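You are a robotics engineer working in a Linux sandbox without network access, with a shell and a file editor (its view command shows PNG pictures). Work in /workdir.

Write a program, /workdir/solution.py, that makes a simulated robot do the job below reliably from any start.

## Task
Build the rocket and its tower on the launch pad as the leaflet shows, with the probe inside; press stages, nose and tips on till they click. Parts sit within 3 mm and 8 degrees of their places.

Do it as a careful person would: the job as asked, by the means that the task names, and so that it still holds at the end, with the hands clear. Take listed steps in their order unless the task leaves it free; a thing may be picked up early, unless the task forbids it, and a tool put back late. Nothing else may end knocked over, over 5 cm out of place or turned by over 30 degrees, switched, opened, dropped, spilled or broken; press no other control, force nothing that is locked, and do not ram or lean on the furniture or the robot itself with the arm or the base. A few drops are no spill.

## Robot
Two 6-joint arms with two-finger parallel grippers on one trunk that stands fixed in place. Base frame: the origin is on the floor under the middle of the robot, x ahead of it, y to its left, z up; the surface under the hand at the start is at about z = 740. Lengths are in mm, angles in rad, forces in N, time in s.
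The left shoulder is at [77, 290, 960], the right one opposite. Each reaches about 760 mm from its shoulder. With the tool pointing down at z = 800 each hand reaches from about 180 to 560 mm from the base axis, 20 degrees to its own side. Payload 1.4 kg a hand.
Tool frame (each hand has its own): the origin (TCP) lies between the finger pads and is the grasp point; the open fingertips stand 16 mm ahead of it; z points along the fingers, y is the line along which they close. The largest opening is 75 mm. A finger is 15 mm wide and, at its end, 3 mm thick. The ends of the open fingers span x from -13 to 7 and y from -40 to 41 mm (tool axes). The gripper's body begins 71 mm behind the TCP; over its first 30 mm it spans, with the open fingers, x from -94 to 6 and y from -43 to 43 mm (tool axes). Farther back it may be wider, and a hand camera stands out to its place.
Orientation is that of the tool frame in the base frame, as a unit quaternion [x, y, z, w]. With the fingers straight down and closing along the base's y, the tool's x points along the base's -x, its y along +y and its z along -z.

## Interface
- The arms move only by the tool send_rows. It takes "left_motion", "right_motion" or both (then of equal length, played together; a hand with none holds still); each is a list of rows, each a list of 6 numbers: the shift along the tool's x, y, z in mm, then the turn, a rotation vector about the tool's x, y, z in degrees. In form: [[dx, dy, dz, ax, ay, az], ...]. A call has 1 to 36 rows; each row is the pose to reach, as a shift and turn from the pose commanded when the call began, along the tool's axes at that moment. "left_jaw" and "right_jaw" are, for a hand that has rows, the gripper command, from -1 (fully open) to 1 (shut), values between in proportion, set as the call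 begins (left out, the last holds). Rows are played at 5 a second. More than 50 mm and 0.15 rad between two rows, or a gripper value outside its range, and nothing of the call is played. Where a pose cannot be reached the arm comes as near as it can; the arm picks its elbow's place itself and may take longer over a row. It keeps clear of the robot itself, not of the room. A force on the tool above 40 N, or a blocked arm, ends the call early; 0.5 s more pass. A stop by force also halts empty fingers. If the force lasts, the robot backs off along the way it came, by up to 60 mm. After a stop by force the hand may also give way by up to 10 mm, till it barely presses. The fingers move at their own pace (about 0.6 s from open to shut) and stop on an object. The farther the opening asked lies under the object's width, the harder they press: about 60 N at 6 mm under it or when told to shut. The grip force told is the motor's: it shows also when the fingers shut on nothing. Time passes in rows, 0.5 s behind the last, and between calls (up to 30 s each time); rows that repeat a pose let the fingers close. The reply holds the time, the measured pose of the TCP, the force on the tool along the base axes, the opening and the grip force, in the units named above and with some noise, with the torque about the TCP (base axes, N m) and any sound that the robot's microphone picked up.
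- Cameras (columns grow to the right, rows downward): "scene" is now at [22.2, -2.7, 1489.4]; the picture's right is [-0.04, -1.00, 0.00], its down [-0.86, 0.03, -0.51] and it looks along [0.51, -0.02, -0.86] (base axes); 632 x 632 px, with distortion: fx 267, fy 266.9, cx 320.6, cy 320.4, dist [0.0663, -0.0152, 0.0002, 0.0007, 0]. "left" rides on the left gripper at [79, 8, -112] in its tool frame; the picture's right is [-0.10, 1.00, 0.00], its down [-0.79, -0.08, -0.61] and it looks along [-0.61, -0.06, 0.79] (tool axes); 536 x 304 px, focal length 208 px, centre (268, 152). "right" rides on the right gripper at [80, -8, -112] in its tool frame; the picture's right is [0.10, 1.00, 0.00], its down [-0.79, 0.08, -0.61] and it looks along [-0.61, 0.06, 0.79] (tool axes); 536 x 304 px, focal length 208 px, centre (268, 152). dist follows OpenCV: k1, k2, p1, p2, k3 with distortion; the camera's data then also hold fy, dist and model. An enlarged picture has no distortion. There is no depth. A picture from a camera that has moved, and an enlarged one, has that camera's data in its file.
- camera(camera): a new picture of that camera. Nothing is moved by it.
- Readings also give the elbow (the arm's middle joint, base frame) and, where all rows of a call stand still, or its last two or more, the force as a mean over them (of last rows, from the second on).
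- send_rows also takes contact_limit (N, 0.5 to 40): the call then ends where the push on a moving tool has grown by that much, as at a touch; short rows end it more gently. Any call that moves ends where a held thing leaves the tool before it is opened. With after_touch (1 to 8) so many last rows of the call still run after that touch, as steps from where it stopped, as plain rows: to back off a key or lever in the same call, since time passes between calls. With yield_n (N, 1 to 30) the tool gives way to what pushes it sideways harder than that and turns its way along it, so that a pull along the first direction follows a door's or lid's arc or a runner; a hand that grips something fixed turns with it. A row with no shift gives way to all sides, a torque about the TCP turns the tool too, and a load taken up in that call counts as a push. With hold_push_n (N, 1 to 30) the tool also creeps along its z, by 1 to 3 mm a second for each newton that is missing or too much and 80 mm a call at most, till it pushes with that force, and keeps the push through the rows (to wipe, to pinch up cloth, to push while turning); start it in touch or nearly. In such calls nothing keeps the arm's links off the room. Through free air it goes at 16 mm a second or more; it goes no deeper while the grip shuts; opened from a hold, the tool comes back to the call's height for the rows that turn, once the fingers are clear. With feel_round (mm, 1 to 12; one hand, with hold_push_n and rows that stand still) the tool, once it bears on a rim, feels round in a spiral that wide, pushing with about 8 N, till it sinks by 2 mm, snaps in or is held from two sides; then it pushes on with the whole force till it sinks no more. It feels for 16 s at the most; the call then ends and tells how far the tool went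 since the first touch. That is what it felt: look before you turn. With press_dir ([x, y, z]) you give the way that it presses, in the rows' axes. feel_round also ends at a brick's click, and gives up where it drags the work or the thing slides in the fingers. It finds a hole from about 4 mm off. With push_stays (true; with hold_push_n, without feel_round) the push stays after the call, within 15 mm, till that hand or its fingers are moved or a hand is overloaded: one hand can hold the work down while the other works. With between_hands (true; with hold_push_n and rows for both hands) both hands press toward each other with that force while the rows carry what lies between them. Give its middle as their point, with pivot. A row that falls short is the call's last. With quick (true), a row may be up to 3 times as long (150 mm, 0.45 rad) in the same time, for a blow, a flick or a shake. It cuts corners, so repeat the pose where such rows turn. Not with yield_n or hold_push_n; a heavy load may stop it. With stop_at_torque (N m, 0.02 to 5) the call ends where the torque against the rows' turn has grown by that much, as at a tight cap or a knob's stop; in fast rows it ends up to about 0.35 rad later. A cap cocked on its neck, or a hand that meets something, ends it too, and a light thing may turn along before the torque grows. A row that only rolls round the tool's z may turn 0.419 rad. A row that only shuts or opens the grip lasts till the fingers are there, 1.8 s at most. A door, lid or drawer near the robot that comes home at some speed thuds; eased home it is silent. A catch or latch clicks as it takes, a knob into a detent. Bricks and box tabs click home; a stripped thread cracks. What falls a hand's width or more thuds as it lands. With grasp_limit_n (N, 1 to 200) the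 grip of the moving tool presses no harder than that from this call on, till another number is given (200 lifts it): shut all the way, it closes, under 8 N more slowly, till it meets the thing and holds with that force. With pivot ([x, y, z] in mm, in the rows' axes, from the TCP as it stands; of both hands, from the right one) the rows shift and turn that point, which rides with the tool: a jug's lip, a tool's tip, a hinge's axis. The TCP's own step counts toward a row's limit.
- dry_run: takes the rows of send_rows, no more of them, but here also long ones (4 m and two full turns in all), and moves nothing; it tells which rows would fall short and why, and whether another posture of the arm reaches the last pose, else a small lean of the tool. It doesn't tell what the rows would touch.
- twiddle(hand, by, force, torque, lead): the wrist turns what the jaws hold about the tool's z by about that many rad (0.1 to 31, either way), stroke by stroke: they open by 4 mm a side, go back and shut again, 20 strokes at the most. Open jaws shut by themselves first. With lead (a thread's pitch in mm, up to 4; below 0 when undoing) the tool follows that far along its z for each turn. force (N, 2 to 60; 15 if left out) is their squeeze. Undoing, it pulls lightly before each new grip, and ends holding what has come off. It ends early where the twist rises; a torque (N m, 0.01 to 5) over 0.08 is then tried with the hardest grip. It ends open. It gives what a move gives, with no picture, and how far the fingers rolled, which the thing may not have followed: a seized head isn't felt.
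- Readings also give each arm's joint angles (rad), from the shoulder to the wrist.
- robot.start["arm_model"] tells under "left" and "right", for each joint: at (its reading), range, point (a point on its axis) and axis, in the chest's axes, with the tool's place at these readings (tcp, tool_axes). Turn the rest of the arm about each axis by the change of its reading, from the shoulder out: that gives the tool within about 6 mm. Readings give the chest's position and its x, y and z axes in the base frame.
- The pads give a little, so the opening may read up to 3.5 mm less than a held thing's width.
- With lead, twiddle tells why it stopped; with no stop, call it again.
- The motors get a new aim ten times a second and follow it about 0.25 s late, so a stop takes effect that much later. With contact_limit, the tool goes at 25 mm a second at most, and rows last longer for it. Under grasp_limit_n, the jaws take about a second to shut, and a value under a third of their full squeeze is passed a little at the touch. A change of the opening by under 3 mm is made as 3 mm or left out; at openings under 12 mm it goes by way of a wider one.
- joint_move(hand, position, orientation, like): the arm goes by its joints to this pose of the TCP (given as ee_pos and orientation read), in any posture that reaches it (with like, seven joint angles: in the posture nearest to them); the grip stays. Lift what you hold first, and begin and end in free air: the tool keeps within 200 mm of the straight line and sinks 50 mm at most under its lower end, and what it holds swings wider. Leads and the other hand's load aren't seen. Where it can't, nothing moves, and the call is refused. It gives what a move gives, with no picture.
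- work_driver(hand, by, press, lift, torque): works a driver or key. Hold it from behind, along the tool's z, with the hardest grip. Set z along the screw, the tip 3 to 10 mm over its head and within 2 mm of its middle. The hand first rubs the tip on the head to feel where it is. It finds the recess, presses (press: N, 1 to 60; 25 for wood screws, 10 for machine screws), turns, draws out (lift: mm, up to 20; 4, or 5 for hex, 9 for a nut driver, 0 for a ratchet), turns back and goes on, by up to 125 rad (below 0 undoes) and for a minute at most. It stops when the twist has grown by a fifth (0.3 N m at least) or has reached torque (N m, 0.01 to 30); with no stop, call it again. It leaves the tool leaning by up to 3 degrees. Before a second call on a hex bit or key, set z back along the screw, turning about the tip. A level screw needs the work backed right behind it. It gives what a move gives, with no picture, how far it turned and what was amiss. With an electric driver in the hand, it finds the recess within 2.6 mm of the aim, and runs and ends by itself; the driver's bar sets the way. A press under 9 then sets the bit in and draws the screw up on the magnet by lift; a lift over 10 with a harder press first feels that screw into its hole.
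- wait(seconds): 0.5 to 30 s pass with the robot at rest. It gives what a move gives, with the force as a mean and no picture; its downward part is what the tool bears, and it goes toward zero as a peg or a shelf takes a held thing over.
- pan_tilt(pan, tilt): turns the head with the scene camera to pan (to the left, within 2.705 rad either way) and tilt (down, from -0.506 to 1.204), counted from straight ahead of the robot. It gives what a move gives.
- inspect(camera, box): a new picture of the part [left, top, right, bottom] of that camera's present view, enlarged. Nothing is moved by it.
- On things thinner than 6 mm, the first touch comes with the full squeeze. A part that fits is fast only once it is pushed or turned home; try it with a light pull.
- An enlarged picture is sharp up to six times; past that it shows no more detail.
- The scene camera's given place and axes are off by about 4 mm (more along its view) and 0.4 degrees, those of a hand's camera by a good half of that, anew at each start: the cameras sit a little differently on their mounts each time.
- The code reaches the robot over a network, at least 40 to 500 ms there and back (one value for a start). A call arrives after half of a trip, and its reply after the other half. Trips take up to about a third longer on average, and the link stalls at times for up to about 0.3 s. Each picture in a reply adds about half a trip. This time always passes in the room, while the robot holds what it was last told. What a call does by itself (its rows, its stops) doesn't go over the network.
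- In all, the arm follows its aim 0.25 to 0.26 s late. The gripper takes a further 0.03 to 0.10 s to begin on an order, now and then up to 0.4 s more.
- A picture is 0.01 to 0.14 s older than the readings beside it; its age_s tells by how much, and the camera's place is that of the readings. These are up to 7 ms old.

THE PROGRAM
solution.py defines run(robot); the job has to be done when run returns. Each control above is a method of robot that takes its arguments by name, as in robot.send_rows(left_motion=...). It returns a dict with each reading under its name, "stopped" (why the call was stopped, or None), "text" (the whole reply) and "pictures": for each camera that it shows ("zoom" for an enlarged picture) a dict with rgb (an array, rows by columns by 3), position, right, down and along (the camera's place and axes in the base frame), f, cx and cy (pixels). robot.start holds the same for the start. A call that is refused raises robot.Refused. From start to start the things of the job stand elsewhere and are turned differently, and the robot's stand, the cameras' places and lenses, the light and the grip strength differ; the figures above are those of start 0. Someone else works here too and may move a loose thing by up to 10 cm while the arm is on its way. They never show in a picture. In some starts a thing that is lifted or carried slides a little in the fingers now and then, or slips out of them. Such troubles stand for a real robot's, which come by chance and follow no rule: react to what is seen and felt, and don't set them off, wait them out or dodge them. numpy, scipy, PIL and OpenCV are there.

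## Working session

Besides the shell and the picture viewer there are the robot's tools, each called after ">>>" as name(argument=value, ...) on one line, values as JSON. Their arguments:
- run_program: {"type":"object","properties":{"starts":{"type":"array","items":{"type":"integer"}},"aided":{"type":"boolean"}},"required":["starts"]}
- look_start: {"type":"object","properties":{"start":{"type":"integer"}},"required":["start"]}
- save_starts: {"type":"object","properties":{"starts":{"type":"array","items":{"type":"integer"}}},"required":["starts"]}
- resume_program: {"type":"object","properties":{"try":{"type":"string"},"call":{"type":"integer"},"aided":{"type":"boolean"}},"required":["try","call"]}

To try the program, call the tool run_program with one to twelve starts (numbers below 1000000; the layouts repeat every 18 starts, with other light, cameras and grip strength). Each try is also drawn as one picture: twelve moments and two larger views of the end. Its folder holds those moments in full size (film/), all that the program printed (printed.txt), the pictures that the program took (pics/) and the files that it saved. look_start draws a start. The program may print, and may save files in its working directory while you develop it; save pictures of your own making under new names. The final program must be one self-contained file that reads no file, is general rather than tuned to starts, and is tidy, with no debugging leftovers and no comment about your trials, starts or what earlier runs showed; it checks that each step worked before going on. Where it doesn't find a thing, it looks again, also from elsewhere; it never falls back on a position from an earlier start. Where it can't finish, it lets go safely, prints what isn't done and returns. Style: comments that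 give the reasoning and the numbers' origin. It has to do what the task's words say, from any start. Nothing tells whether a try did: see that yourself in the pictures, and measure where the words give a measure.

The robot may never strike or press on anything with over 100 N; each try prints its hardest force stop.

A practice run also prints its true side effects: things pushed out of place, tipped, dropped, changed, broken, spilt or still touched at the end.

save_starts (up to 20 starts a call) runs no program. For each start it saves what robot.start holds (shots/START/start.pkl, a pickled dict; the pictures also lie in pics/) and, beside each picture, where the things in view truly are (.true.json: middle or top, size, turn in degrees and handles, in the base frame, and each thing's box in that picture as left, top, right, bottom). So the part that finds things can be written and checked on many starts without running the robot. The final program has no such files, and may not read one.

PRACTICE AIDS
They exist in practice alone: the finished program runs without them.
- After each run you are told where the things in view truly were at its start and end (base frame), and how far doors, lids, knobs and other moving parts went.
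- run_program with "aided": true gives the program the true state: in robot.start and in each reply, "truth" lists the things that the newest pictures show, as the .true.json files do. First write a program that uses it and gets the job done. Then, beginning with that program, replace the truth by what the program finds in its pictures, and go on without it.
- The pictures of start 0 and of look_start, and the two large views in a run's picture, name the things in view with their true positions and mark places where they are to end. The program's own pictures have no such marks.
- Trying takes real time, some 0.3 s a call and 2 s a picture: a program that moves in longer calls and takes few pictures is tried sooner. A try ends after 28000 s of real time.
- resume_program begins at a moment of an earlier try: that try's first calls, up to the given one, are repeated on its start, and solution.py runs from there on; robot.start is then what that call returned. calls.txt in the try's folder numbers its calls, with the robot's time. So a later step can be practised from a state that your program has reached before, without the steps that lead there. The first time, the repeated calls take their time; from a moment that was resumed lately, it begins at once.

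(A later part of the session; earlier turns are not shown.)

```bash
cd /workdir && cat src/p4_parts.py src/p5_belief.py
```

```text
# ---------------------------------------------------------------------------
# The parts. Sizes are read off enlarged pictures; each frame has its origin under the part
# as it stands in the rocket, and z up.
# ---------------------------------------------------------------------------

SPINS = [rot(2, a * DEG) for a in range(0, 360, 10)]


def grips(width, points, headings=(0,)):
    """Tool poses that pinch a part at each (x, z), at every lean about the closing line."""
    return [(shift(x, 0, z) @ rot(2, heading * DEG) @ rot(1, -lean * DEG) @ TOOL_DOWN @ shift(*-PINCH), width)
            for x, z in points for heading in headings for lean in range(-180, 180, 10)]


def column(radius, top, x=0.0, y=0.0, half=(0.0, 0.0)):
    """An upright rounded box that a part fills: what the hand has to keep out of."""
    return (x, y, *half, radius, top)


def distances(points, room):
    """From each point (..., 3) to the nearest of some columns."""
    x, y, yaw, half_x, half_y, radius, top = room.astype(np.float32).T
    px, py, pz = np.moveaxis(points.astype(np.float32), -1, 0)[..., None]
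    dx, dy, c, s = px - x, py - y, np.cos(yaw), np.sin(yaw)
    a, b = np.maximum(np.abs(c * dx + s * dy) - half_x, 0), np.maximum(np.abs(c * dy - s * dx) - half_y, 0)
    a, b = np.maximum(np.sqrt(a * a + b * b) - radius, 0), np.maximum(pz - top, 0)
    return np.sqrt((a * a + b * b).min(-1, initial=1e8))


def stud(radius, z0, z1, colour):
    return [(radius, z0, colour), (radius, z1 - 1, colour), (radius - 1, z1, colour), (0, z1, colour)]


class Kind:
    """One sort of thing. `alike` are the turns after which it is the same; `lying` are its
    poses at rest on a table other than standing; `depth` is how far it slides into its seat."""

    def __init__(self, name, solids, columns, holds=(), alike=(np.eye(4),), lying=(), depth=0.0, clicks=False):
        self.name, self.shape, self.columns = name, Shape(solids), np.array(columns, float)
        holds = [(G, width) for G, width in holds if self.fits_in_hand(G, width)]
        self.grips = np.array([G for G, _ in holds]).reshape(-1, 4, 4)
        self.widths = np.array([width for _, width in holds])
        self.alike, self.round = np.array(alike), alike is SPINS
        self.depth, self.clicks = depth, clicks
        self.height = self.shape.corners[:, 2].max()
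        self.rests = [np.eye(4)]
        for R in lying:
            self.rests.append(shift(0, 0, -apply(R, self.shape.corners)[:, 2].min()) @ R)

    def fits_in_hand(self, G, width):
        """Do only the fingers' inner faces touch the part?"""
        centres, radii = hand_balls(G[None], width + 1)
        gaps = distances(centres[0], self.room(np.eye(4))) - radii
        return ((gaps > np.where(np.arange(len(radii)) < 2 * len(FINGER_BALLS), 0, 5)) | (centres[0, :, 2] < -radii - 5)).all()

    def room(self, T):
        """The columns that it fills at a pose, as (x, y, yaw, half length, half width, radius, top)."""
        if T[2, 2] > 0.97:
            c = self.columns
            return np.c_[apply(T, c[:, [0, 1, 5]])[:, :2], np.full(len(c), yaw_of(T)), c[:, 2:5], c[:, 5] + T[2, 3]]
        heading = np.arctan2(T[1, 2], T[0, 2])
        corners = apply(rot(2, -heading) @ T, self.shape.corners)
        low, high = corners.min(0), corners.max(0)
        return np.array([[*apply(rot(2, heading), (low + high) / 2)[:2], heading, *(high - low)[:2] / 2, 0, high[2]]])


def tail_solids():
    """A nozzle, a core with the stud, and four sectors whose lips form the T-slots."""
    solids = [Turned([(0, 0, 0), (18.7, 0, BLACK), (18, 15, BLACK), (24, 15, WHITE), (24, 20, WHITE),
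                      (12.7, 20, WHITE)] + stud(12.7, 59.5, 68, WHITE)[1:]),
              prism([apply(Q, (13.1, y, 0))[:2] for Q in QUARTERS for y in (-4.4, 4.4)], (20, 59.5), WHITE)]
    arc = np.linspace(np.arcsin(4.4 / 24), np.arccos(4.4 / 24), 12)
    for Q in QUARTERS:
        solids.append(prism([*(24 * np.c_[np.cos(arc), np.sin(arc)]), (13.1, 4.4), (4.4, 13.1)], (20, 59.5), WHITE, Q))
        solids += [prism([(20.4, 2.4 * s), (23.9, 2.4 * s), (23.6, 4.4 * s), (20.4, 4.4 * s)], (20, 58), WHITE, Q)
                   for s in (-1, 1)]
    return solids


PAD_TOP = 12.0
PINS = [apply(Q, (33.23, 33.23, 0))[:2] for Q in QUARTERS]
SOCKET_Y = 90.0
RACK_TOP = 6.0
RACK_ROWS = (-54, -18, 18, 54)
ON_SIDE = [rot(1, 90 * DEG)]

PAD = Kind('pad',
           [box((-73.6, 73.6), (-73.6, 111.7), (1.5, PAD_TOP), SLATE),
            box((-73.6, 73.6), (-73.6, 111.7), (0, 1.5), UNKNOWN), square_post(5.85, PAD_TOP, 25.6, 1, SLATE)]
           + [Turned([(0, PAD_TOP, 0)] + stud(3.75, PAD_TOP, 30, SLATE), pin) for pin in PINS]
           + [box((12.25, 16.8), (-16.8, 16.8), (PAD_TOP, 25), SLATE, shift(0, SOCKET_Y, 0) @ Q) for Q in QUARTERS],
           [column(0, PAD_TOP, 0, 19, (74, 93)), column(0, 26, half=(6, 6)), column(0, 25, 0, SOCKET_Y, (17, 17))]
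           + [column(4, 30, *pin) for pin in PINS])
RACK = Kind('rack',
            [box((-25.3, 26.3), (-72, 72), (0, RACK_TOP), GREY)]
            + [box((-11.4, 22.5), (y + 2.7 * s, y + 6.4 * s), (RACK_TOP, 16), GREY) for y in RACK_ROWS for s in (-1, 1)],
            [column(0, RACK_TOP, half=(26, 72))] + [column(0, 16, 5.5, y, (17, 6.4)) for y in RACK_ROWS])
TAIL = Kind('tail', tail_solids(), [column(24, 60), column(13, 68)],
            grips(48, [(0, 38)], (25, 35, 45, 55, 65)), QUARTERS, [rot(1, 90 * DEG) @ rot(2, 45 * DEG)], depth=13.6)
FIN = Kind('fin',
           [box((0, 5.9), (-4, 4), (0, 39), RED),
            Block([(x, y, z) for x, z in ((5.9, 0), (46, 0), (46, 13), (11, 39), (5.9, 39)) for y in (-2.05, 2.05)], RED)],
           [column(0, 39, 8, 0, (8, 4)), column(0, 35, 21, 0, (5, 2)), column(0, 28, 31, 0, (5, 2)),
            column(0, 20, 41, 0, (5, 2))],
           grips(4.1, [(22, 23), (28, 22), (33, 21)], (0, 180)), depth=39.5)
BOOSTER = Kind('booster',
               [Turned([(0, 0, 0), (10.6, 0, BLACK), (11.5, 18.7, BLACK), (12, 18.7, BLUE), (12, 53.5, BLUE),
                        (12, 59.7, WHITE), (12, 66, BLUE)] + stud(7.5, 66, 74, BLUE))],
               [column(12, 66), column(7.5, 74)], grips(24, [(0, 46), (0, 56)]), SPINS, ON_SIDE, depth=18)
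TIP = Kind('tip',
           [Turned([(0, 0, 0), (11.7, 0, RED), (11.7, 10, RED), (9.4, 17, RED), (6.2, 22, RED), (1, 28.5, RED),
                    (0, 28.5, RED)])],
           [column(12, 14), column(9.5, 21), column(5, 29)], grips(23.5, [(0, 11.5)]), SPINS, [rot(1, 108 * DEG)],
           depth=8, clicks=True)
LOWER_TANK = Kind('lower tank',
                  [Turned([(0, 0, 0), (24, 0, WHITE), (24, 29.8, WHITE), (24, 34.7, RED), (24, 37, WHITE),
                           (24, 42, RED), (24, 46, WHITE)] + stud(15, 46, 55, WHITE))],
                  [column(24, 46), column(15, 55)], grips(48, [(0, 22), (0, 32)]), SPINS, ON_SIDE,
                  depth=8.5, clicks=True)
COLLAR = Kind('collar',
              [Turned([(0, 0, 0), (24, 0, BLACK), (24, 8, BLACK), (20, 22, BLACK)] + stud(9, 22, 31, BLACK))],
              [column(24, 14), column(22, 22), column(9, 31)], grips(48, [(0, 11.5)]), SPINS, [rot(1, 106 * DEG)],
              depth=9, clicks=True)
UPPER_TANK = Kind('upper tank',
                  [Turned([(0, 0, 0), (20, 0, BLUE), (20, 19.3, BLUE), (20, 26.2, WHITE), (20, 30, BLUE)]
                          + stud(16.55, 30, 38, BLUE)[:3]
                          + [(12.2, 38, BLUE), (11.2, 37, BLUE), (11.2, 30, BLUE), (0, 30, BLUE)])],
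                  [column(20, 30), column(16.6, 38)], grips(40, [(0, 15)]), SPINS, ON_SIDE, depth=9, clicks=True)
PROBE = Kind('probe',
             [Turned([(0, 0, 0), (11, 0, YELLOW), (11, 11.5, YELLOW), (11, 17.4, NAVY), (11, 21, YELLOW),
                      (3.3, 26, YELLOW), (7, 29.5, SILVER), (7, 31, SILVER), (0, 31, SILVER)])],
             [column(11, 23), column(7, 31)], grips(22, [(0, 20), (0, 13)]), SPINS, ON_SIDE, depth=8)
NOSE = Kind('nose',
            [Turned([(0, 24, 0), (17, 24, WHITE), (17, 0, WHITE), (20, 0, WHITE), (20, 21.4, WHITE), (19, 26.8, WHITE),
                     (16.5, 34.4, WHITE), (10, 47.5, RED), (3, 56.5, RED), (0, 57, RED)])],
            [column(20, 30), column(17, 41), column(11, 52), column(5, 57)], grips(40, [(0, 13)]), SPINS,
            [rot(1, 108 * DEG)], depth=8, clicks=True)
TOWER = Kind('tower',
             [box((-12, 12), (-12, 12), (0, 11), YELLOW), box((-12, 12), (-12, 12), (135, 140), YELLOW),
              square_post(5, 140, 154, 1, YELLOW), box((-11.5, 11.5), (-11.5, 11.5), (11, 135), UNKNOWN)]
             + [box((9.5, 12), (9.5, 12), (11, 135), YELLOW, Q) for Q in QUARTERS],
             [column(0, 140, half=(12, 12)), column(0, 154, half=(5, 5))], grips(24, [(0, 85), (0, 102)]), QUARTERS,
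             ON_SIDE, depth=13)
TOWER_ARM = Kind('tower arm',
                 [box((5.3, 11), (-11, 11), (0, 13), YELLOW, Q) for Q in QUARTERS]
                 + [box(xs, (-7, 7), (0, 11.2), BLACK if k % 2 else YELLOW)
                    for k, xs in enumerate(itertools.pairwise((11, 39.6, 44.6, 49.7, 54.7, 59.8, 64.8, 66)))],
                 [column(0, 13, half=(11, 11)), column(0, 11, 38.5, 0, (27.5, 7))],
                 grips(22, [(0, 11.5)], (0, 180)) + grips(14, [(26, 11.5), (45, 11.5)], (0, 180)), depth=14)


# ---------------------------------------------------------------------------
# What is known: one Kalman filter holds the errors of the arms, of the cameras and of all poses,
# so that each picture improves both the things in it and the arm that carries the camera.
# ---------------------------------------------------------------------------

def spread(turn, move):
    """Standard deviations of a twist, from degrees and mm (one number, or one an axis)."""
    return np.r_[np.broadcast_to(turn, 3) * DEG, np.broadcast_to(move, 3)]


class Belief:
    SIZE = 300      # six numbers for each frame and 24 for each arm, with room to spare

    def __init__(self):
        self.P = np.zeros((self.SIZE, self.SIZE))
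        self.members, self.used = [], 0

    def enrol(self, member, count):
        self.members.append(member)
        self.used += count
        return slice(self.used - count, self.used)

    def reset(self, slot, covariance):
        self.P[slot], self.P[:, slot] = 0, 0
        self.P[slot, slot] = covariance

    def update(self, A, information, pull):
        """Takes in a measurement of A x, given in information form about the present values."""
        PA = self.P @ A.T
        damping = np.linalg.inv(np.eye(len(A)) + information @ A @ PA)
        step = PA @ damping @ pull
        self.P -= PA @ damping @ information @ PA.T
        self.P = (self.P + self.P.T) / 2
        for member in self.members:
            member.correct(step[member.slot])


class Frame:
    """An estimated pose T in a parent frame (None: the base). Its error is a twist in itself."""

    def __init__(self, belief, parent, T, sigma):
        self.belief, self.slot = belief, belief.enrol(self, 6)
        self.put(parent, T, sigma)

    def put(self, parent, T, sigma, axes=np.eye(4)):
        """Starts afresh; `sigma` holds along `axes`, a pose in this frame."""
        self.parent, self.T = parent, T
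        self.belief.reset(self.slot, 0)
        self.loosen(sigma, axes)

    def loosen(self, sigma, axes=np.eye(4)):
        B = adjoint(axes) * sigma
        self.belief.P[self.slot, self.slot] += B @ B.T

    def correct(self, step):
        self.T = self.T @ small_pose(step)

    def world(self):
        return self.parent.world() @ self.T if self.parent else self.T

    def jacobian(self):
        """This frame's twist in the base frame for each error in the filter."""
        J = self.parent.jacobian() if self.parent else np.zeros((6, Belief.SIZE))
        J[:, self.slot] += adjoint(self.world())
        return J


class Body(Frame):
    """A thing on the table, in the rack, in a hand or on the rocket."""

    def __init__(self, belief, kind, parent, T, sigma):
        self.kind = kind
        self.built = False      # has it been put in its place?
        self.doubts = 0         # pictures in a row that should have shown it and did not
        super().__init__(belief, parent, T, sigma)


class Fit:
    """Moves some things as one, by a twist in the frame `pivot`, till their edges lie on those in
    a picture. `prior` is the twist's covariance. `share` is the part of the edges that is met."""

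    FEWEST = 12     # edge points under which a picture tells nothing

    def __init__(self, picture, camera, things, moving, pivot, prior, rng):
        self.picture, self.camera, self.things, self.moving, self.pivot = picture, camera, things, moving, pivot
        self.twist, self.information = np.zeros(6), np.zeros((6, 6))
        self.share = self.count = 0
        values, vectors = np.linalg.eigh(prior)
        self.root = vectors * np.sqrt(np.maximum(values, 1e-14))    # twist = root @ (unit normal numbers)
        self.normal_twist = np.zeros(6)
        edges = self.edges(3.0)
        if edges is not None and self.blur(edges) > 1.5:
            self.search(rng)
            edges = self.edges(3.0)
        if edges is not None:
            self.refine(edges)

    def poses(self):
        M = self.pivot @ small_pose(self.twist) @ inverse(self.pivot)
        return [M @ T if i in self.moving else T for i, (_, T) in enumerate(self.things)]

    def edges(self, spacing):
        things = [(shape, T) for (shape, _), T in zip(self.things, self.poses())]
        edges = Edges(self.picture, self.camera, things, self.moving, spacing)
        return edges if len(edges.pixel) >= self.FEWEST * 3 / spacing else None

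    def slopes(self, edges):
        return edges.jacobian() @ adjoint(inverse(self.camera) @ self.pivot) @ self.root

    def blur(self, edges):
        """How far (px) the edges may be off."""
        return np.sqrt((self.slopes(edges) ** 2).sum(1).mean())

    def search(self, rng):
        """Draws poses from the prior, then ever closer round the best ones."""
        edges = self.edges(5.0)
        if edges is None:
            return
        edges.keep(rng.permutation(len(edges.pixel))[:160])
        local = apply(inverse(self.pivot) @ self.camera, edges.seen)
        to_camera = inverse(self.camera) @ self.pivot
        blur, scale, best = self.blur(edges), 1.3, np.zeros((1, 6))
        while True:
            draws = np.vstack([best, best[rng.integers(len(best), size=900)] + scale * rng.standard_normal((900, 6))])
            twists = draws @ self.root.T
            moved = local @ Rotation.from_rotvec(twists[:, :3]).as_matrix().transpose(0, 2, 1) + twists[:, None, 3:]
            pixels = self.picture.pixels(apply(to_camera, moved)).transpose(1, 0, 2)
            score = edges.score(pixels, max(1.0, 0.3 * scale * blur)) - 0.004 * (draws ** 2).sum(1)
            best = draws[np.argsort(-score)[:12]]
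            if scale * blur < 2.5:
                break
            scale *= 0.5
        self.normal_twist = best[0]
        self.twist = self.root @ self.normal_twist

    def refine(self, edges):
        for reach in (4, 3, 2, 2):
            edges.place(self.camera, self.poses())
            offset, strength = edges.match(reach)
            noise = max(0.45, reach / 4)
            # Neighbouring points share their errors: four of them count as one.
            weight = strength * (strength > 0.1) / (1 + (offset / noise) ** 2) ** 2 / noise ** 2 / 4
            J = edges.jacobian() @ adjoint(inverse(self.camera) @ self.pivot)
            self.information = J.T @ (J * weight[:, None])
            self.pull = J.T @ (weight * offset) + self.information @ self.twist
            self.normal_twist = np.linalg.solve(np.eye(6) + self.root.T @ self.information @ self.root,
                                                self.root.T @ self.pull)
            self.twist = self.root @ self.normal_twist
        clear = np.minimum(np.linalg.norm(edges.contrast, axis=1), 90)
        self.share = np.average((strength > 0.2) & (np.abs(offset) < 1.3), weights=clear)
        self.count = len(offset)
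        self.surprise = np.linalg.norm(self.normal_twist)

    def measurement(self, floor):
        """Information and pull, allowing for an error of `floor` in the shape itself."""
        damping = np.linalg.inv(np.eye(6) + self.information * floor ** 2)
        return damping @ self.information, damping @ self.pull
```

```bash
cd /workdir && cat src/p6_arm.py src/p7_plan.py
```

```text
# ---------------------------------------------------------------------------
# An arm: where its tool truly is, and how to bring it somewhere against the joints' friction
# ---------------------------------------------------------------------------

STIFFNESS = np.array([80, 80, 80, 20, 10, 10.0])            # N m/rad: torque told over the joint's lag
FRICTION = np.array([0.55, 0.5, 1.0, 0.75, 0.72, 0.68]) * DEG   # lead that keeps an unloaded joint moving
FRICTION_PER_LOAD = np.array([0, 0.09, 0, 0.4, 0, 0]) * DEG     # more of it for each N m
STEP_SCATTER = np.array([0.12, 0.25, 0.3, 0.18, 0.1, 0.11]) * DEG   # a joint sticks and slips by this much
GIVE = np.array([0, 0.04, 0.03, 0.45, 0.5, 0]) * DEG        # the link behind a motor sags so much a N m
PLAY = np.array([0.16, 0.04, 0.01, 0.02, 0.06, 0.06]) * DEG     # and trails it by so much when driven
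DRIFT = np.array([0.1, 0.06, 0.06, 0.12, 0.1, 0.1]) * DEG   # what these leave unexplained
JOINT_SETS = np.array(list(itertools.product((0.0, 1.0), repeat=6)))


class Arm:
    """In the filter it has four errors a joint: zero, give, play and a drift that fades with travel."""

    def __init__(self, robot, belief, name):
        self.robot, self.belief, self.name = robot, belief, name
        self.side = 1 if name == 'left' else -1
        self.base = shift(60, 300 * self.side, 960)
        self.shoulder = Frame(belief, None, self.base, spread((0.3, 0.7, 0.1), 3.5))
        self.errors = np.array([np.zeros(6), GIVE, PLAY, np.zeros(6)])
        self.slot = belief.enrol(self, 24)
        belief.reset(self.slot, np.diag(np.r_[np.array([1.2, 1.2, 1.2, 2.5, 2.5, 2.5]) * DEG, 0.6 * GIVE,
                                              0.5 * PLAY, DRIFT] ** 2))
        self.extra_lead = np.zeros((2, 6))      # learnt for each way of turning
        self.q = self.aim = None
        self.held = None
        self.take_readings(robot.start)
        self.view = Picture(robot.start['pictures'][name])
        self.mount = inverse(self.base @ forward(self.q)) @ self.view.given
        self.mount_samples = 1
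        self.camera = Frame(belief, self, self.mount, spread(0.3, 2.0))
        self.park = np.array([1.2 * self.side, -0.15, 0.1, -0.15, 0, 0])

    # -- where it is --

    def correct(self, step):
        self.errors += step.reshape(4, 6)

    def error_terms(self, q, lead):
        return np.array([np.ones(6), gravity_torques(q), -np.clip(lead / (0.25 * DEG), -1, 1), np.ones(6)])

    def true_joints(self):
        return self.q + (self.errors * self.error_terms(self.q, self.aim - self.q)).sum(0)

    def world(self):
        return self.shoulder.world() @ forward(self.true_joints())

    def world_screws(self):
        return adjoint(self.shoulder.world()) @ screws(self.true_joints())

    def jacobian(self):
        J = self.shoulder.jacobian()
        J[:, self.slot] = np.tile(self.world_screws(), 4) * self.error_terms(self.q, self.aim - self.q).ravel()
        return J

    def joints_for(self, T):
        """The readings at which the tool truly has the poses T; NaN where it cannot."""
        q = backward(inverse(self.shoulder.world()) @ T)
        if q.ndim == 1 and np.isfinite(q).all():
            return q - (self.errors * self.error_terms(q, 0 * q)).sum(0)
        return q - self.errors[0]

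    def calibration(self, q):
        """The true tool in the frame of the tool as it is read at the joints q."""
        return (inverse(self.base @ forward(q)) @ self.shoulder.world()
                @ forward(q + (self.errors * self.error_terms(q, 0 * q)).sum(0)))

    def set_joints(self, q, read_pose):
        """The pose that is read is finer than the joints' three decimals, and refines them."""
        T = self.base @ forward(q)
        J = adjoint(inverse(T) @ self.base) @ screws(q) / spread(0.05, 0.1)[:, None]
        miss = twist_of(inverse(T) @ read_pose) / spread(0.05, 0.1)
        q = q + np.linalg.solve(J.T @ J + np.eye(6) / (0.05 * DEG) ** 2, J.T @ miss)
        if self.q is None:
            self.aim = q
        else:
            # The first joint crosses its play within half a degree; the rest changes with the posture.
            moved = np.abs(q - self.q)
            keep = np.exp(-moved.max() / (25 * DEG) - moved / (np.array([1, 6, 6, 3, 3, 3]) * DEG))
            drift = slice(self.slot.stop - 6, self.slot.stop)
            self.errors[3] *= keep
            self.belief.P[drift] *= keep[:, None]
            self.belief.P[:, drift] *= keep
            self.belief.P[drift, drift] += np.diag((1 - keep ** 2) * DRIFT ** 2)
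        self.q = q

    def take_readings(self, reply):
        a = reply[self.name + '_joint angles']
        q = np.array([-self.side * a[0], a[1], a[3] - np.pi / 2, a[4] - np.pi / 2,
                      self.side * (a[5] - np.pi / 2), self.side * a[6]])
        self.set_joints(q, pose(Rotation.from_quat(reply[self.name + '_orientation']).as_matrix(),
                                reply[self.name + '_ee_pos']))
        self.opening = reply[self.name + '_gripper_width']

    def picture(self, box=None):
        """A picture from the hand. Its pose is the freshest reading of the arm."""
        if box is None:
            picture = Picture(self.robot.camera(camera=self.name)['pictures'][self.name])
        else:
            picture = Picture(self.robot.inspect(camera=self.name, box=box)['pictures']['zoom'])
        self.mount_samples += 1
        seen = inverse(self.base @ forward(self.q) @ self.mount) @ picture.given
        self.mount = self.mount @ small_pose(twist_of(seen) / self.mount_samples)
        self.set_joints(self.q, picture.given @ inverse(self.mount))
        return picture

    def own_shapes(self):
        """What the hand's camera sees of the hand."""
        tool = self.world()
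        return [(shape, tool @ shift(0, side * self.opening / 2, 0))
                for shape, side in zip(FINGER_SHAPES, (1, -1))] + [(PALM_SHAPE, tool)]

    # -- moving it --

    def send(self, aims, **options):
        """Plays joint aims as rows, with more rows put in where a step is too long for one."""
        path, last = [], self.aim
        for aim in np.clip(aims, Q_MIN - [0, 0, 0.06, 0, 0, 0], Q_MAX):
            step = twist_of(inverse(forward(last)) @ forward(aim))
            n = int(max(np.linalg.norm(step[:3]) / 0.135, np.linalg.norm(step[3:]) / 45)) + 1
            path += [last + (aim - last) * (k + 1) / n for k in range(n)]
            last = aim
        text = ''
        for k in range(0, len(path), 36):
            rows = [twist_of(T) for T in inverse(forward(self.aim)) @ forward(path[k:k + 36])]
            reply = self.robot.send_rows(**{self.name + '_motion': [[*map(float, r[3:]), *map(float, r[:3] / DEG)]
                                                                    for r in rows]}, **options)
            self.aim = path[k:k + 36][-1]
            self.take_readings(reply)
            self.reply = reply
            text += reply['text']
            if reply['stopped']:
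                self.resync()
                break
        return text

    def resync(self):
        """After a stop the robot's commanded pose is not known: joint_move sets it anew."""
        T = self.base @ forward(self.q)
        self.aim = self.q
        self.take_readings(self.robot.joint_move(hand=self.name, position=T[:3, 3].tolist(),
                                                 orientation=Rotation.from_matrix(T[:3, :3]).as_quat().tolist()))

    def lead(self, q, way):
        """How far the aim has to run ahead of joints that turn this way (+1, -1 or 0)."""
        return way * (FRICTION + FRICTION_PER_LOAD * np.abs(gravity_torques(q))
                      + np.where(way > 0, *self.extra_lead))

    def follow(self, waypoints, step=40.0, **options):
        """Goes through joint waypoints at up to `step` mm a row, slowing down at both ends."""
        points = np.vstack([self.q, waypoints])
        dense = np.vstack([np.linspace(a, b, 12, endpoint=False) for a, b in itertools.pairwise(points)] + [points[-1]])
        tools = forward(dense)
        strides = np.maximum(np.linalg.norm(np.diff(tools[:, :3, 3], axis=0), axis=1) / step,
                             np.linalg.norm(np.diff(tools[:, :3, :3], axis=0), axis=(1, 2)) / (0.0045 * step))
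        along = np.r_[0, np.cumsum(strides + 1e-9)]
        n = int(along[-1] + min(2.5 * along[-1], 2.6)) + 1
        pace = np.minimum(np.minimum(np.arange(n) + 1.0, n - np.arange(n) - 0.4), 2.5)
        path = np.array([np.interp(np.cumsum(pace) / pace.sum() * along[-1], along, joint) for joint in dense.T]).T
        aims, way, reached = [], np.zeros(6), self.q
        for q, ahead in zip(path, np.vstack([path[1:], path[-1:]])):
            starts = np.abs(ahead - reached) > 0.06 * DEG
            way = np.where(starts, np.sign(ahead - reached), way)
            reached = np.where(starts, q, reached)
            aims.append(q + self.lead(q, way))
        start, goal = self.q, points[-1]
        # At rest the joints are left unloaded, but for the first one: it stays on one side of its play.
        rest = np.zeros(6)
        rest[0] = 0.25 * DEG * (way[0] or np.sign(self.aim[0] - self.q[0]))
        self.send(aims + [aims[-1], goal + rest], **options)
        if not self.reply['stopped']:
            short = np.clip((goal - self.q) * way, -0.4 * DEG, 0.4 * DEG) * (np.abs(goal - start) > 0.06 * DEG)
            self.extra_lead += 0.35 * short * [way > 0, way < 0]
            self.extra_lead = np.clip(self.extra_lead, -0.5 * FRICTION, FRICTION)

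    def line_to(self, T, step=15.0):
        """Moves the tool straight to a pose."""
        start = self.world()
        twist = twist_of(inverse(start) @ T)
        n = int(np.linalg.norm(twist[3:]) / 20) + 1
        path = np.array([self.joints_for(start @ small_pose(twist * (k + 1) / n)) for k in range(n)])
        path = path[np.isfinite(path).all(1)]
        if len(path):
            self.follow(path, step)

    def miss(self, T, point):
        """The turn and the shift of a point of the tool (base axes) that would bring it to T,
        and what each joint does toward them."""
        now = self.world()
        place = apply(now, point)
        turn = Rotation.from_matrix(T[:3, :3] @ now[:3, :3].T).as_rotvec()
        return np.r_[turn, apply(T, point) - place], adjoint(shift(*-place)) @ self.world_screws()

    def nudge(self, miss, J, weigh):
        """One small correction; True if none is needed. `weigh` takes a miss to multiples of what
        is allowed. Each joint that moves adds its scatter, so the best set of joints is sought."""
        miss, J = weigh @ miss, weigh @ J
        if miss @ miss < 1:
            return True
        lever = (J * J).sum(0)
        sets = J * JOINT_SETS[:, None]
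        steps = np.linalg.solve(sets.transpose(0, 2, 1) @ sets + np.diag(1e-4 * lever + 0.05 / DEG ** 2),
                                (miss @ sets)[..., None])[..., 0]
        cost = ((miss - steps @ J.T) ** 2).sum(1) + 0.5 * JOINT_SETS @ (lever * STEP_SCATTER ** 2)
        step = steps[1 + cost[1:].argmin()]
        self.follow([self.q + np.where(step == 0, 0, np.sign(step) * np.maximum(np.abs(step), 0.1 * DEG))], 15.0)
        return False

    def grip(self, opening):
        """Sets the opening (mm; 0 squeezes) and waits for the fingers."""
        self.send([self.aim], **{self.name + '_jaw': float(np.clip(1 - 2 * opening / FULL_OPENING, -1, 1))})

    def push(self, force, point, q=None):
        """The aims at which the joints' springs put a pure force (N, base axes) on a point of the tool."""
        J = adjoint(shift(*-apply(self.world(), point))) @ self.world_screws()
        return (self.q if q is None else q) + J[3:].T @ force / 1000 / STIFFNESS


# ---------------------------------------------------------------------------
# Planning: which hand, which grip, and where to put a part down if one grip cannot do it all.
# Everything stands on the table, so a hand that is clear at a pose is clear straight above it too.
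# ---------------------------------------------------------------------------

FINGER_GAP = 5.0        # mm of air on each side of a part that the open fingers need at the least
MOVE_COST = 6.0         # an extra put-down counts as much as a tight and stretched grip
# Safety margins (mm) grow from the fingertips, whose place is known best, toward the arm.
HAND_MARGINS = np.r_[np.tile(0.8 + 0.04 * (16 - FINGER_BALLS[:, 2]), 2), np.full(len(HAND_BALLS), 5.0)]
BALL_GROUPS = [HAND_MARGINS < 1.4, (HAND_MARGINS >= 1.4) & (HAND_MARGINS < 5), HAND_MARGINS >= 5]


def clearances(centres, radii, room):
    """Air (n, m) round balls (n, m, 3): over the table and from the columns near them."""
    air = centres[..., 2] - TABLE_Z
    if len(centres):
        low, high = centres.min((0, 1)), centres.max((0, 1))
        reach = room[:, 3:6].sum(1)[:, None] + radii.max() + 30
        near = room[((room[:, :2] > low[:2] - reach) & (room[:, :2] < high[:2] + reach)).all(1)
                    & (room[:, 6] > (centres[..., 2] - radii).min() - 30)]
        for k in range(0, len(centres), 64):
            air[k:k + 64] = np.minimum(air[k:k + 64], distances(centres[k:k + 64], near))
    return air - radii


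def posture_cost(q):
    """Rises toward the joints' ends, where a correction or a push has no room."""
    room = np.minimum(q - Q_MIN, Q_MAX - q) - [0.05, 0.05, 0.03, 0.08, 0.06, 0.08]
    cost = (np.exp(-np.maximum(room, 0) / [0.1, 0.1, 0.22, 0.12, 0.15, 0.1]) * [2, 2, 4, 3, 3, 2]).sum(-1)
    return np.where((room > 0).all(-1), cost + 0.4 * q[..., 4] ** 2, np.inf)


def hand_cost(tools, openings, room):
    centres, radii = hand_balls(tools, openings)
    air = clearances(centres, radii + HAND_MARGINS, room)
    least = np.array([air[:, group].min(1) for group in BALL_GROUPS])
    return np.where((least > 0).all(0), (2.5 * np.exp(-np.maximum(least, 0) / [[2], [3], [8]])).sum(0), np.inf)


def grip_costs(arms, kind, T, room, rise):
    """For a part at T: the cost (arm, grip) of holding it there and up to `rise` mm higher,
    and which of its like turns gives that cost."""
    tools = T @ kind.alike[:, None] @ kind.grips
    lean = np.arctan2(-tools[..., 2, 0], -tools[..., 2, 2])
    level = np.abs(tools[..., 2, 1])
    # The hand's camera sees a part and what is under it best at a lean of about 25 degrees.
    base = ((lean - 25 * DEG) / (35 * DEG)) ** 2 + 8 * level
    possible = (level < 0.2) & (lean > -55 * DEG) & (lean < 101 * DEG)
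    costs = np.full((len(arms),) + base.shape, np.inf)
    for cost, arm in zip(costs, arms):
        q = arm.joints_for(tools[possible])
        with np.errstate(invalid='ignore'):
            c = base[possible] + np.maximum(posture_cost(q),
                                            0.7 * posture_cost(arm.joints_for(shift(0, 0, rise) @ tools[possible])))
        ok = np.isfinite(c)
        if ok.any():
            openings = np.broadcast_to(kind.widths, base.shape)[possible][ok] + 2 * FINGER_GAP
            c[ok] += hand_cost(tools[possible][ok], openings, room)
            ok = np.isfinite(c)
            c[ok] += np.where(clearances(*link_balls(arm.base, q[ok]), room).min(1) > 12, 0, np.inf)
        cost[possible] = c
    return costs.min(1), costs.argmin(1)


class Station:
    """A pose at which a part may be taken or left, with the cost of each grip there. Where the
    fingers cannot follow it all the way (a fin), it is let go `short` of the pose."""

    def __init__(self, arms, kind, T, room, rise=25.0, shorts=(0.0,)):
        self.T = T
        found = [grip_costs(arms, kind, shift(0, 0, short) @ T, room, rise - short) for short in shorts]
        costs = np.array([cost + short / 8 for (cost, _), short in zip(found, shorts)])
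        best = costs.argmin(0)
        self.cost, self.short = costs.min(0), np.array(shorts)[best]
        self.turn = np.take_along_axis(np.array([turn for _, turn in found]), best[None], 0)[0]


def best_move(start, end):
    cost = start.cost + end.cost
    return cost.min(), np.unravel_index(cost.argmin(), cost.shape)


def best_route(start, end, between):
    """The cheapest chain of stations, by way of at most two of those that `between()` gives."""
    best = best_move(start, end)[0], [start, end]
    if best[0] < MOVE_COST + 6:
        return best
    stations = between()
    if not stations:
        return best
    costs = np.array([s.cost.ravel() for s in stations])
    there = (costs + start.cost.ravel()).min(1) + MOVE_COST
    onward = (costs + end.cost.ravel()).min(1)
    across = np.array([(costs + c).min(1) for c in costs]) + MOVE_COST
    k = (there + onward).argmin()
    two = there[:, None] + across + onward
    i, j = np.unravel_index(two.argmin(), two.shape)
    return min(best, (there[k] + onward[k], [start, stations[k], end]),
               (two[i, j], [start, stations[i], stations[j], end]), key=lambda route: route[0])


def travel_path(arm, goal, room, load):
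    """Joint waypoints from where the arm is to the joints `goal`: straight if that is clear,
    else by way of poses higher up and nearer to the shoulder. `load` are balls in the tool frame."""
    def retreats(q):
        T = arm.base @ forward(q)
        inward = unit(arm.base[:2, 3] - T[:2, 3])
        found = [q]
        for up, back in ((35, 0), (70, 10), (110, 0), (110, 50), (170, 30), (170, 110), (240, 90), (240, 190)):
            higher = backward(inverse(arm.base) @ shift(*inward * back, up) @ T)
            if np.isfinite(higher).all():
                found.append(np.clip(higher, Q_MIN, Q_MAX))
        return found

    def cost(a, b):
        n = int(np.abs(b - a) @ [500, 500, 400, 250, 180, 130] / 30) + 2
        q = np.linspace(a, b, n)
        tools = arm.base @ forward(q) @ arm.calibration(a)
        air = [clearances(*hand_balls(tools, arm.opening), room).min(1),
               clearances(*link_balls(arm.base, q), room).min(1)]
        if len(load):
            air.append(clearances(load[:, :3] @ tools[:, :3, :3].transpose(0, 2, 1) + tools[:, None, :3, 3],
                                  load[:, 3], room).min(1))
        air = np.min(air, 0)
        # The tool trails its rows by centimetres when it is fast: 30 mm of air are wanted on the way.
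        return 30 * np.abs(b - a) @ [1, 1, 1, 0.4, 0.3, 0.2] + (np.maximum(30 - air, 0) ** 2 / 30 + 200 * (air < 3)).sum()

    ups, downs = retreats(arm.q), retreats(goal)
    leave, arrive = [cost(arm.q, q) for q in ups], [cost(q, goal) for q in downs]
    best = np.inf, None
    for bound, i, j in sorted((leave[i] + arrive[j] + 30 * np.abs(a - b) @ [1, 1, 1, 0.4, 0.3, 0.2], i, j)
                              for i, a in enumerate(ups) for j, b in enumerate(downs)):
        if bound < best[0]:
            total = leave[i] + arrive[j] + cost(ups[i], downs[j])
            if total < best[0]:
                best = total, [ups[i], downs[j], goal]
    return best[1]
```

```bash
cd /workdir && cat src/p9_job.py hooks.py body.py; cat mont.py; ls runs shots shots/0 shots/0/pics; git add -A . >/dev/null 2>&1; git status --short | wc -l
```

```text
# ---------------------------------------------------------------------------
# The job
# ---------------------------------------------------------------------------

ON_TABLE = spread((0.02, 0.02, 4), (3, 3, 0.1))
IN_HAND = spread((0.7, 1.5, 0.7), 1.0)          # along the tool's axes
IN_SEAT = spread((0.5, 0.5, 1.0), (0.25, 0.25, 0.4))
SHAPE_ERROR = spread(0.15, 0.1)


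class Job:
    def __init__(self, robot):
        self.robot, self.belief, self.rng = robot, Belief(), np.random.default_rng(0)
        self.arms = [Arm(robot, self.belief, name) for name in ('left', 'right')]
        self.scene = Frame(self.belief, None, Picture(robot.start['pictures']['scene']).given, spread(0.4, 4.0))
        self.bodies = []
        self.clutter = np.zeros((0, 7))

    def add(self, kind, T, sigma, parent=None):
        self.bodies.append(Body(self.belief, kind, parent, T, sigma))
        return self.bodies[-1]

    def room(self, without=None):
        return np.vstack([b.kind.room(b.world()) for b in self.bodies if b is not without] + [self.clutter])

    # -- looking --

    def things(self, arm):
        return [(b.kind.shape, b.world()) for b in self.bodies] + (arm.own_shapes() if arm else [])

    def fit(self, picture, camera, arm, moving, frame):
        pivot = frame.world()
        A = adjoint(inverse(pivot)) @ (frame.jacobian() - camera.jacobian())
        return A, Fit(picture, camera.world(), self.things(arm), moving, pivot, A @ self.belief.P @ A.T, self.rng)

    def observe(self, picture, camera, arm=None):
        """Measures each body that shows. Gives those that were met where they were expected."""
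        seen = []
        for i, body in sorted(enumerate(self.bodies), key=lambda item: item[1].parent is arm):
            A, fit = self.fit(picture, camera, arm, [i], body)
            if fit.share > 0.45 and fit.surprise < 5:
                self.belief.update(A, *fit.measurement(SHAPE_ERROR))
                body.doubts = 0
                seen.append(body)
            elif fit.count > 30 and fit.share < 0.3:
                body.doubts += 1
            body.last = (fit.count, fit.share, fit.surprise if fit.count else 0)  # dev
        DEV.observed(self, picture, camera, arm)  # dev
        return seen

    def look(self, arm, points=None):
        """Takes a picture from the hand, enlarged on some points, and measures all in it."""
        box = None
        if points is not None:
            view = arm.view
            pixels = np.clip(view.pixels(apply(inverse(arm.camera.world()), points)), 0, view.size)
            middle = (pixels.min(0) + pixels.max(0)) / 2
            half = view.size * np.clip(((np.ptp(pixels, axis=0) + 24) / view.size).max(), 0.25, 1) / 2
            middle = np.clip(middle, half, view.size - half)
            box = [int(round(v)) for v in (*(middle - half), *(middle + half))]
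        return self.observe(arm.picture(box), arm.camera, arm)

    def calibrate(self, arm):
        """The hand's camera is degrees off at first: all bodies together show by how much."""
        pad = self.bodies[0].world()[:3, 3]
        for heading, lean, turn in ((0, 25, 0), (35, 15, 0), (-35, 30, 0)):
            toward = np.arctan2(*(pad - arm.base[:3, 3])[1::-1]) + heading * DEG
            T = shift(*pad[:2], TABLE_Z + 215) @ rot(2, toward) @ shift(-110, 0, 0) @ rot(1, -lean * DEG) @ TOOL_DOWN
            q = arm.joints_for(T)
            if not np.isfinite(q).all():
                continue
            self.travel(arm, np.clip(q, Q_MIN, Q_MAX))
            picture = arm.picture()
            camera = arm.camera.world()
            A = -adjoint(inverse(camera)) @ arm.camera.jacobian()
            fit = Fit(picture, camera, self.things(arm), range(len(self.bodies)), camera, A @ self.belief.P @ A.T, self.rng)
            DEV.log('calibrate', arm.name, fit.count, fit.share, fit.twist / spread(1, 1))  # dev
            if fit.share > 0.25:
                self.belief.update(A, *fit.measurement(spread(0.3, 2.0)))
                self.observe(picture, arm.camera, arm)

    # -- moving --

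    def travel(self, arm, q, **options):
        for other in self.arms:
            if other is not arm and np.abs(other.q - other.park).max() > 0.1:
                other.follow(travel_path(other, other.park, self.room(other.held), self.load(other)))
        arm.follow(travel_path(arm, q, self.room(arm.held), self.load(arm)), **options)

    def load(self, arm):
        """Balls in the tool frame that cover what the hand holds."""
        if arm.held is None:
            return np.zeros((0, 4))
        corners = arm.held.kind.shape.corners
        corners = corners[::len(corners) // 60 + 1]
        return np.c_[apply(arm.held.T, corners), np.full(len(corners), 2.0)]

    def outline(self, body):
        return apply(body.world(), body.kind.shape.corners)

    def pick(self, arm, body, G, width):
        """Takes a body with the tool at G in the body's frame."""
        kind = body.kind
        room = self.room(body)
        gap = next((gap for gap in (13, 10, 7.5) if width + 2 * gap <= FULL_OPENING
                    and hand_cost((body.world() @ G)[None], width + 2 * gap + 3, room)[0] < np.inf), FINGER_GAP)
        over = self.outline(body)[:, 2].max() - apply(body.world() @ G, PINCH)[2] + 10
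        self.travel(arm, arm.joints_for(shift(0, 0, over + 15) @ body.world() @ G),
                    **{arm.name + '_jaw': 1 - 2 * (width + 2 * gap) / FULL_OPENING})
        body.loosen(spread(0, (1, 1, 0)))
        if body not in self.look(arm, self.outline(body)):
            return False
        arm.line_to(shift(0, 0, 1) @ body.world() @ G)
        self.look(arm, self.outline(body))
        axes = (body.world() @ G)[:3, :3].T
        weigh = np.zeros((7, 6))
        weigh[:3, :3], weigh[3:6, 3:], weigh[6, 5] = axes / (np.array([[2], [3], [2]]) * DEG), axes / [[3], [1.5], [3]], 1 / 1.5
        for k in range(6):
            miss = arm.miss(body.world() @ G, PINCH)
            DEV.log('  pick miss', miss[0] / spread(1, 1))  # dev
            if arm.nudge(*miss, weigh):
                break
        arm.grip(0)
        DEV.log('  gripped', arm.opening, arm.reply[arm.name + '_finger_force'])  # dev
        # The pads centre the part and square it up; its place and turn in their plane stay as they were.
        off = twist_of(shift(*-PINCH) @ inverse(arm.world()) @ body.world() @ G @ shift(*PINCH)) * [0, 1, 0, 1, 0, 1]
        body.put(arm, shift(*PINCH) @ small_pose(off) @ shift(*-PINCH) @ inverse(G), IN_HAND, G @ shift(*PINCH))
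        arm.held, arm.grasp = body, G
        arm.line_to(shift(0, 0, 25) @ arm.world())
        before = body.T
        seen = self.look(arm, self.outline(body))
        DEV.log('  lifted', body in seen, twist_of(inverse(G) @ inverse(before) @ body.T @ G) / spread(1, 1), arm.opening)  # dev
        return body in seen

    def insert(self, arm, body, host, place, short):
        kind = body.kind
        foot = np.array([3.0 if kind is FIN else 0, 0, 0])

        def tool_at(height):
            return host.world() @ shift(0, 0, height) @ place @ inverse(body.T)

        def level():
            off = inverse(host.world() @ place) @ body.world()
            DEV.log('    level', apply(off, foot) - foot, twist_of(off)[:3] / DEG, 'F', arm.reply[arm.name + '_contact_force'], DEV.sounds(arm))  # dev
            return apply(off, foot)[2]

        def look():
            around = apply(host.world() @ place, kind.shape.corners - [0, 0, 25])
            return self.look(arm, np.vstack([self.outline(body), around[around[:, 2] > TABLE_Z]]))

        self.travel(arm, arm.joints_for(tool_at(kind.depth + 22)))
        body.loosen(0.3 * IN_HAND, arm.grasp @ shift(*PINCH))
        self.look(arm)
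        look()
        arm.line_to(tool_at(kind.depth + 6), 8.0)
        look()
        fresh = True
        for k in range(14):
            point = apply(body.T, foot)
            miss, J = arm.miss(tool_at(kind.depth), point)
            drop = J[:, 1] / -J[5, 1]        # what the shoulder alone does for each mm down
            sideways = np.eye(6) + np.outer(drop, np.eye(6)[5])
            weigh = sideways / spread((0.9, 0.9, 30 if kind.round else 1.0), (0.5, 0.5, 1))[:, None]
            weigh[5, 5] = 1 / 2.5
            DEV.log('  hover', (sideways @ miss / spread(1, 1))[:5], -miss[5], fresh)  # dev
            if arm.nudge(miss - 4 * drop, J, weigh):
                if fresh:
                    break
                look()
                fresh = True
            else:
                fresh = False
        gap = -miss[5]
        arm.follow([arm.q + np.eye(6)[1] * (gap + 4) / -J[5, 1]], 4.0)
        look()
        level()
        down = -host.world()[:3, 2]
        for force in DEV.forces(kind):
            h = level()
            q = arm.joints_for(tool_at(max(h - 6, short)))
            q = arm.q + q - arm.joints_for(tool_at(h))
            goal = arm.push(force * down, apply(body.T, foot), q)
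            arm.send(list(np.linspace(arm.aim, goal, 4)[1:]) + [goal])
            DEV.log('   force', force)  # dev
            body.loosen(0.3 * IN_HAND, arm.grasp @ shift(*PINCH))
            look()
        h = level()
        arm.send(list(np.linspace(arm.aim, arm.q, 4)[1:]))
        arm.send([arm.q])
        body.put(host, shift(0, 0, h) @ place, IN_SEAT * [2, 2, 2, 2, 2, 5])
        body.built, arm.held = True, None
        arm.grip(arm.opening + 2 * FINGER_GAP + 2)
        arm.line_to(shift(0, 0, self.outline(body)[:, 2].max() - apply(arm.world(), PINCH)[2] + 25) @ arm.world())
        look()
        level()


import pickle,time,os
from PIL import Image
class Dev:
    n=0;t0=time.time();f=None;save=True
    def log(s,*a):
        if s.f is None: s.f=open('log.txt','w');np.set_printoptions(precision=2,suppress=True,linewidth=190)
        print(*[round(x,2) if isinstance(x,(float,np.floating)) else x for x in a],file=s.f,flush=True)
    def sounds(s,arm): return [l for l in arm.reply['text'].split('\n') if not l.startswith(('left','right','chest','head','clock','truth'))]
    def forces(s,kind): return [4,4,4,6,10]+([15,20,28] if kind.clicks else [])+([6]*4 if kind is FIN else [])
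    def observed(s,job,pic,camera,arm):
        s.n+=1
        s.log('      pic',s.n,' '.join('%s:%d/%.2f/%.1f'%(b.kind.name[:5],*b.last) for b in job.bodies if b.last[0]))
        if not s.save: return
        th=job.things(arm);E=Edges(pic,camera.world(),th,range(len(th)))
        im=pic.rgb.astype('u1').copy()
        if len(E.pixel):
            off,st=E.match(2.5)
            for p,o,t in zip(E.pixel,off,st): cv2.circle(im,tuple(np.round(p*4).astype(int)),2,(0,255,0) if t>.2 and abs(o)<1.3 else (255,0,255),-1,cv2.LINE_AA,2)
        cv2.putText(im,str(s.n),(4,16),0,.5,(0,255,255))
        os.makedirs('ov',exist_ok=True);Image.fromarray(im).save('ov/%03d.jpg'%s.n,quality=88)
DEV=Dev()
def run(robot):
    job=Job(robot)
    K=dict(pad=PAD,tail=TAIL,lower=LOWER_TANK,collar=COLLAR,upper=UPPER_TANK,probe=PROBE,tower=TOWER,arm=TOWER_ARM,nose=NOSE,rack=RACK,booster=BOOSTER,fin=FIN,tip=TIP)
    for n,T in pickle.load(open('/workdir/tmp/objs0.pkl','rb')): job.add(K[n],T,spread((.02,.02,0.01 if K[n].round else 1),(1,1,.1)))
    job.clutter=np.array([[770,0,0,30,400,0,1050.]])
    for arm in job.arms: job.calibrate(arm)
    pad=job.bodies[0];get=lambda k:[b for b in job.bodies if b.kind is k and not b.built]
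    def do(b,host,place):
        room=job.room(b);k=b.kind
        a=Station(job.arms,k,b.world(),room,50);e=Station(job.arms,k,host.world()@place,room,k.depth+25,(0,6,12,18) if k is FIN else (0,))
        c,(i,g)=best_move(a,e);arm=job.arms[i]
        DEV.log('==',k.name,c,arm.name,'lean',np.degrees(np.arctan2(-k.grips[g][2,0],-k.grips[g][2,2])),'short',e.short[i,g],round(time.time()-DEV.t0))
        if not np.isfinite(c): return
        if not job.pick(arm,b,k.alike[a.turn[i,g]]@k.grips[g],k.widths[g]): raise SystemExit
        job.insert(arm,b,host,place@k.alike[e.turn[i,g]]@inverse(k.alike[a.turn[i,g]]),e.short[i,g])
    tail=get(TAIL)[0];do(tail,pad,shift(0,0,12))
    do(get(FIN)[0],tail,inverse(pose(tail.T[:3,:3]))@shift(13.8,0,20))
    bo=get(BOOSTER)[-1];do(bo,pad,shift(*PINS[2],12))
    do(get(TIP)[0],bo,shift(0,0,66))
    do(get(LOWER_TANK)[0],tail,shift(0,0,59.5))
    job.travel(job.arms[0],job.arms[0].park)
import sys
from PIL import Image
def mont(files,out,cols=2,scale=1.0):
    ims=[Image.open(f).convert('RGB') if isinstance(f,str) else f for f in files]
    if scale!=1: ims=[i.resize((int(i.width*scale),int(i.height*scale)),Image.LANCZOS) for i in ims]
    w=max(i.width for i in ims);h=max(i.height for i in ims)
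    rows=(len(ims)+cols-1)//cols
    M=Image.new('RGB',(w*cols,h*rows))
    for k,i in enumerate(ims): M.paste(i,((k%cols)*w,(k//cols)*h))
    M.save(out)
if __name__=='__main__':
    mont(sys.argv[4:],sys.argv[1],int(sys.argv[2]),float(sys.argv[3]))
runs:
002_start0
003_start0
004_start0
005_start0
005_start1
005_start2
005_start3
005_start4
005_start5
006_start0
007_start0
008_start0
009_start0
010_start0
011_start1
011_start2
012_start0

shots:
0
1
10
11
12
13
14
15
16
17
2
3
4
5
6
7
8
9

shots/0:
pics
start.pkl

shots/0/pics:
000_left.json
000_left.png
000_left.true.json
000_right.json
000_right.png
000_right.true.json
000_scene.json
000_scene.png
000_scene.true.json
0bash: git: command not found
```

```bash
cd /workdir && which git; mkdir -p bak && cp -r src bak/src_a && ls runs/005_start0 runs/005_start0/pics | head -60; cat shots/0/pics/000_scene.json; cat shots/0/pics/000_scene.true.json | head -c 1500; cat tools.py | head -60
```

```text
runs/005_start0:
film
film.png
pics
printed.txt
solution.py

runs/005_start0/pics:
000_left.json
000_left.png
000_right.json
000_right.png
000_scene.json
000_scene.png
{"position": [22.2, -2.7, 1489.4], "right": [-0.0388, -0.9992, 0.0], "down": [-0.8581, 0.0333, -0.5124], "along": [0.512, -0.0199, -0.8588], "f": 267.0, "cx": 320.6, "cy": 320.4, "fy": 266.9, "dist": [0.0663, -0.0152, 0.0002, 0.0007, 0], "model": "radial", "age_s": 0.045}{"time_s": 0.0, "things": [{"name": "rocket tail", "centre": [321.0, 264.0, 774.0], "size": [48.0, 48.0, 68.0], "yaw": -50.0, "tilt": 0, "foot_top_z": [740.0, 808.0], "box": [211, 350, 233, 372]}, {"name": "rocket fin", "centre": [381.0, 17.0, 766.0], "size": [46.0, 8.0, 40.0], "yaw": -15.0, "tilt": 0, "foot_top_z": [746.0, 785.0], "box": [306, 335, 311, 350]}, {"name": "rocket fin", "centre": [372.0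, -18.0, 766.0], "size": [46.0, 8.0, 40.0], "yaw": -15.0, "tilt": 0, "foot_top_z": [746.0, 785.0], "box": [318, 337, 323, 352]}, {"name": "rocket fin", "centre": [363.0, -53.0, 766.0], "size": [46.0, 8.0, 40.0], "yaw": -15.0, "tilt": 0, "foot_top_z": [746.0, 785.0], "box": [330, 340, 334, 354]}, {"name": "rocket fin", "centre": [354.0, -88.0, 766.0], "size": [46.0, 8.0, 40.0], "yaw": -15.0, "tilt": 0, "foot_top_z": [746.0, 785.0], "box": [341, 341, 346, 357]}, {"name": "space probe", "centre": [571.0, 192.0, 755.0], "size": [22.0, 22.0, 31.0], "yaw": 36.0, "tilt": 0, "foot_top_z": [740.0, 771.0]}, {"name": "side booster", "centre": [638.0, -51.0, 777.0], "size": [24.0, 24.0, 74.0], "yaw": 109.0, "tilt": 0, "foot_top_z": [740.0, 814.0], "box": [324, 263, 331, 282]}, {"name": "side booster", "centre": [394.0, -323.0, 777.0], "size": [24.0, 24.0, 74.0], "yaw": -126.0, "tilt": 0, "foot_top_z": [740.0, 814.0], "box": [414, 323, 429, 340]}, {"name": "side booster", "centre": [360.0, -242.0, 777.0], "size": [24.0, 24.0, 74.0], "yaw": 161.0, "tilt": 0, "foot_top_z": [740.0, 814.0], "box":import json, glob, numpy as np, cv2
from PIL import Image
def load(path):
    path=path[:-4] if path.endswith('.png') else path
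    c=json.load(open(path+'.json'))
    c={k:(np.array(v,float) if isinstance(v,list) else v) for k,v in c.items()}
    c['rgb']=np.array(Image.open(path+'.png').convert('RGB'))
    return c
def back(c,u,v,z):
    d=c['along']+c['right']*(u-c['cx'])/c['f']+c['down']*(v-c['cy'])/c['f']
    return c['position']+d*(z-c['position'][2])/d[2]which: no git in (/usr/local/sbin:/usr/local/bin:/usr/sbin:/usr/bin:/sbin:/bin)
```

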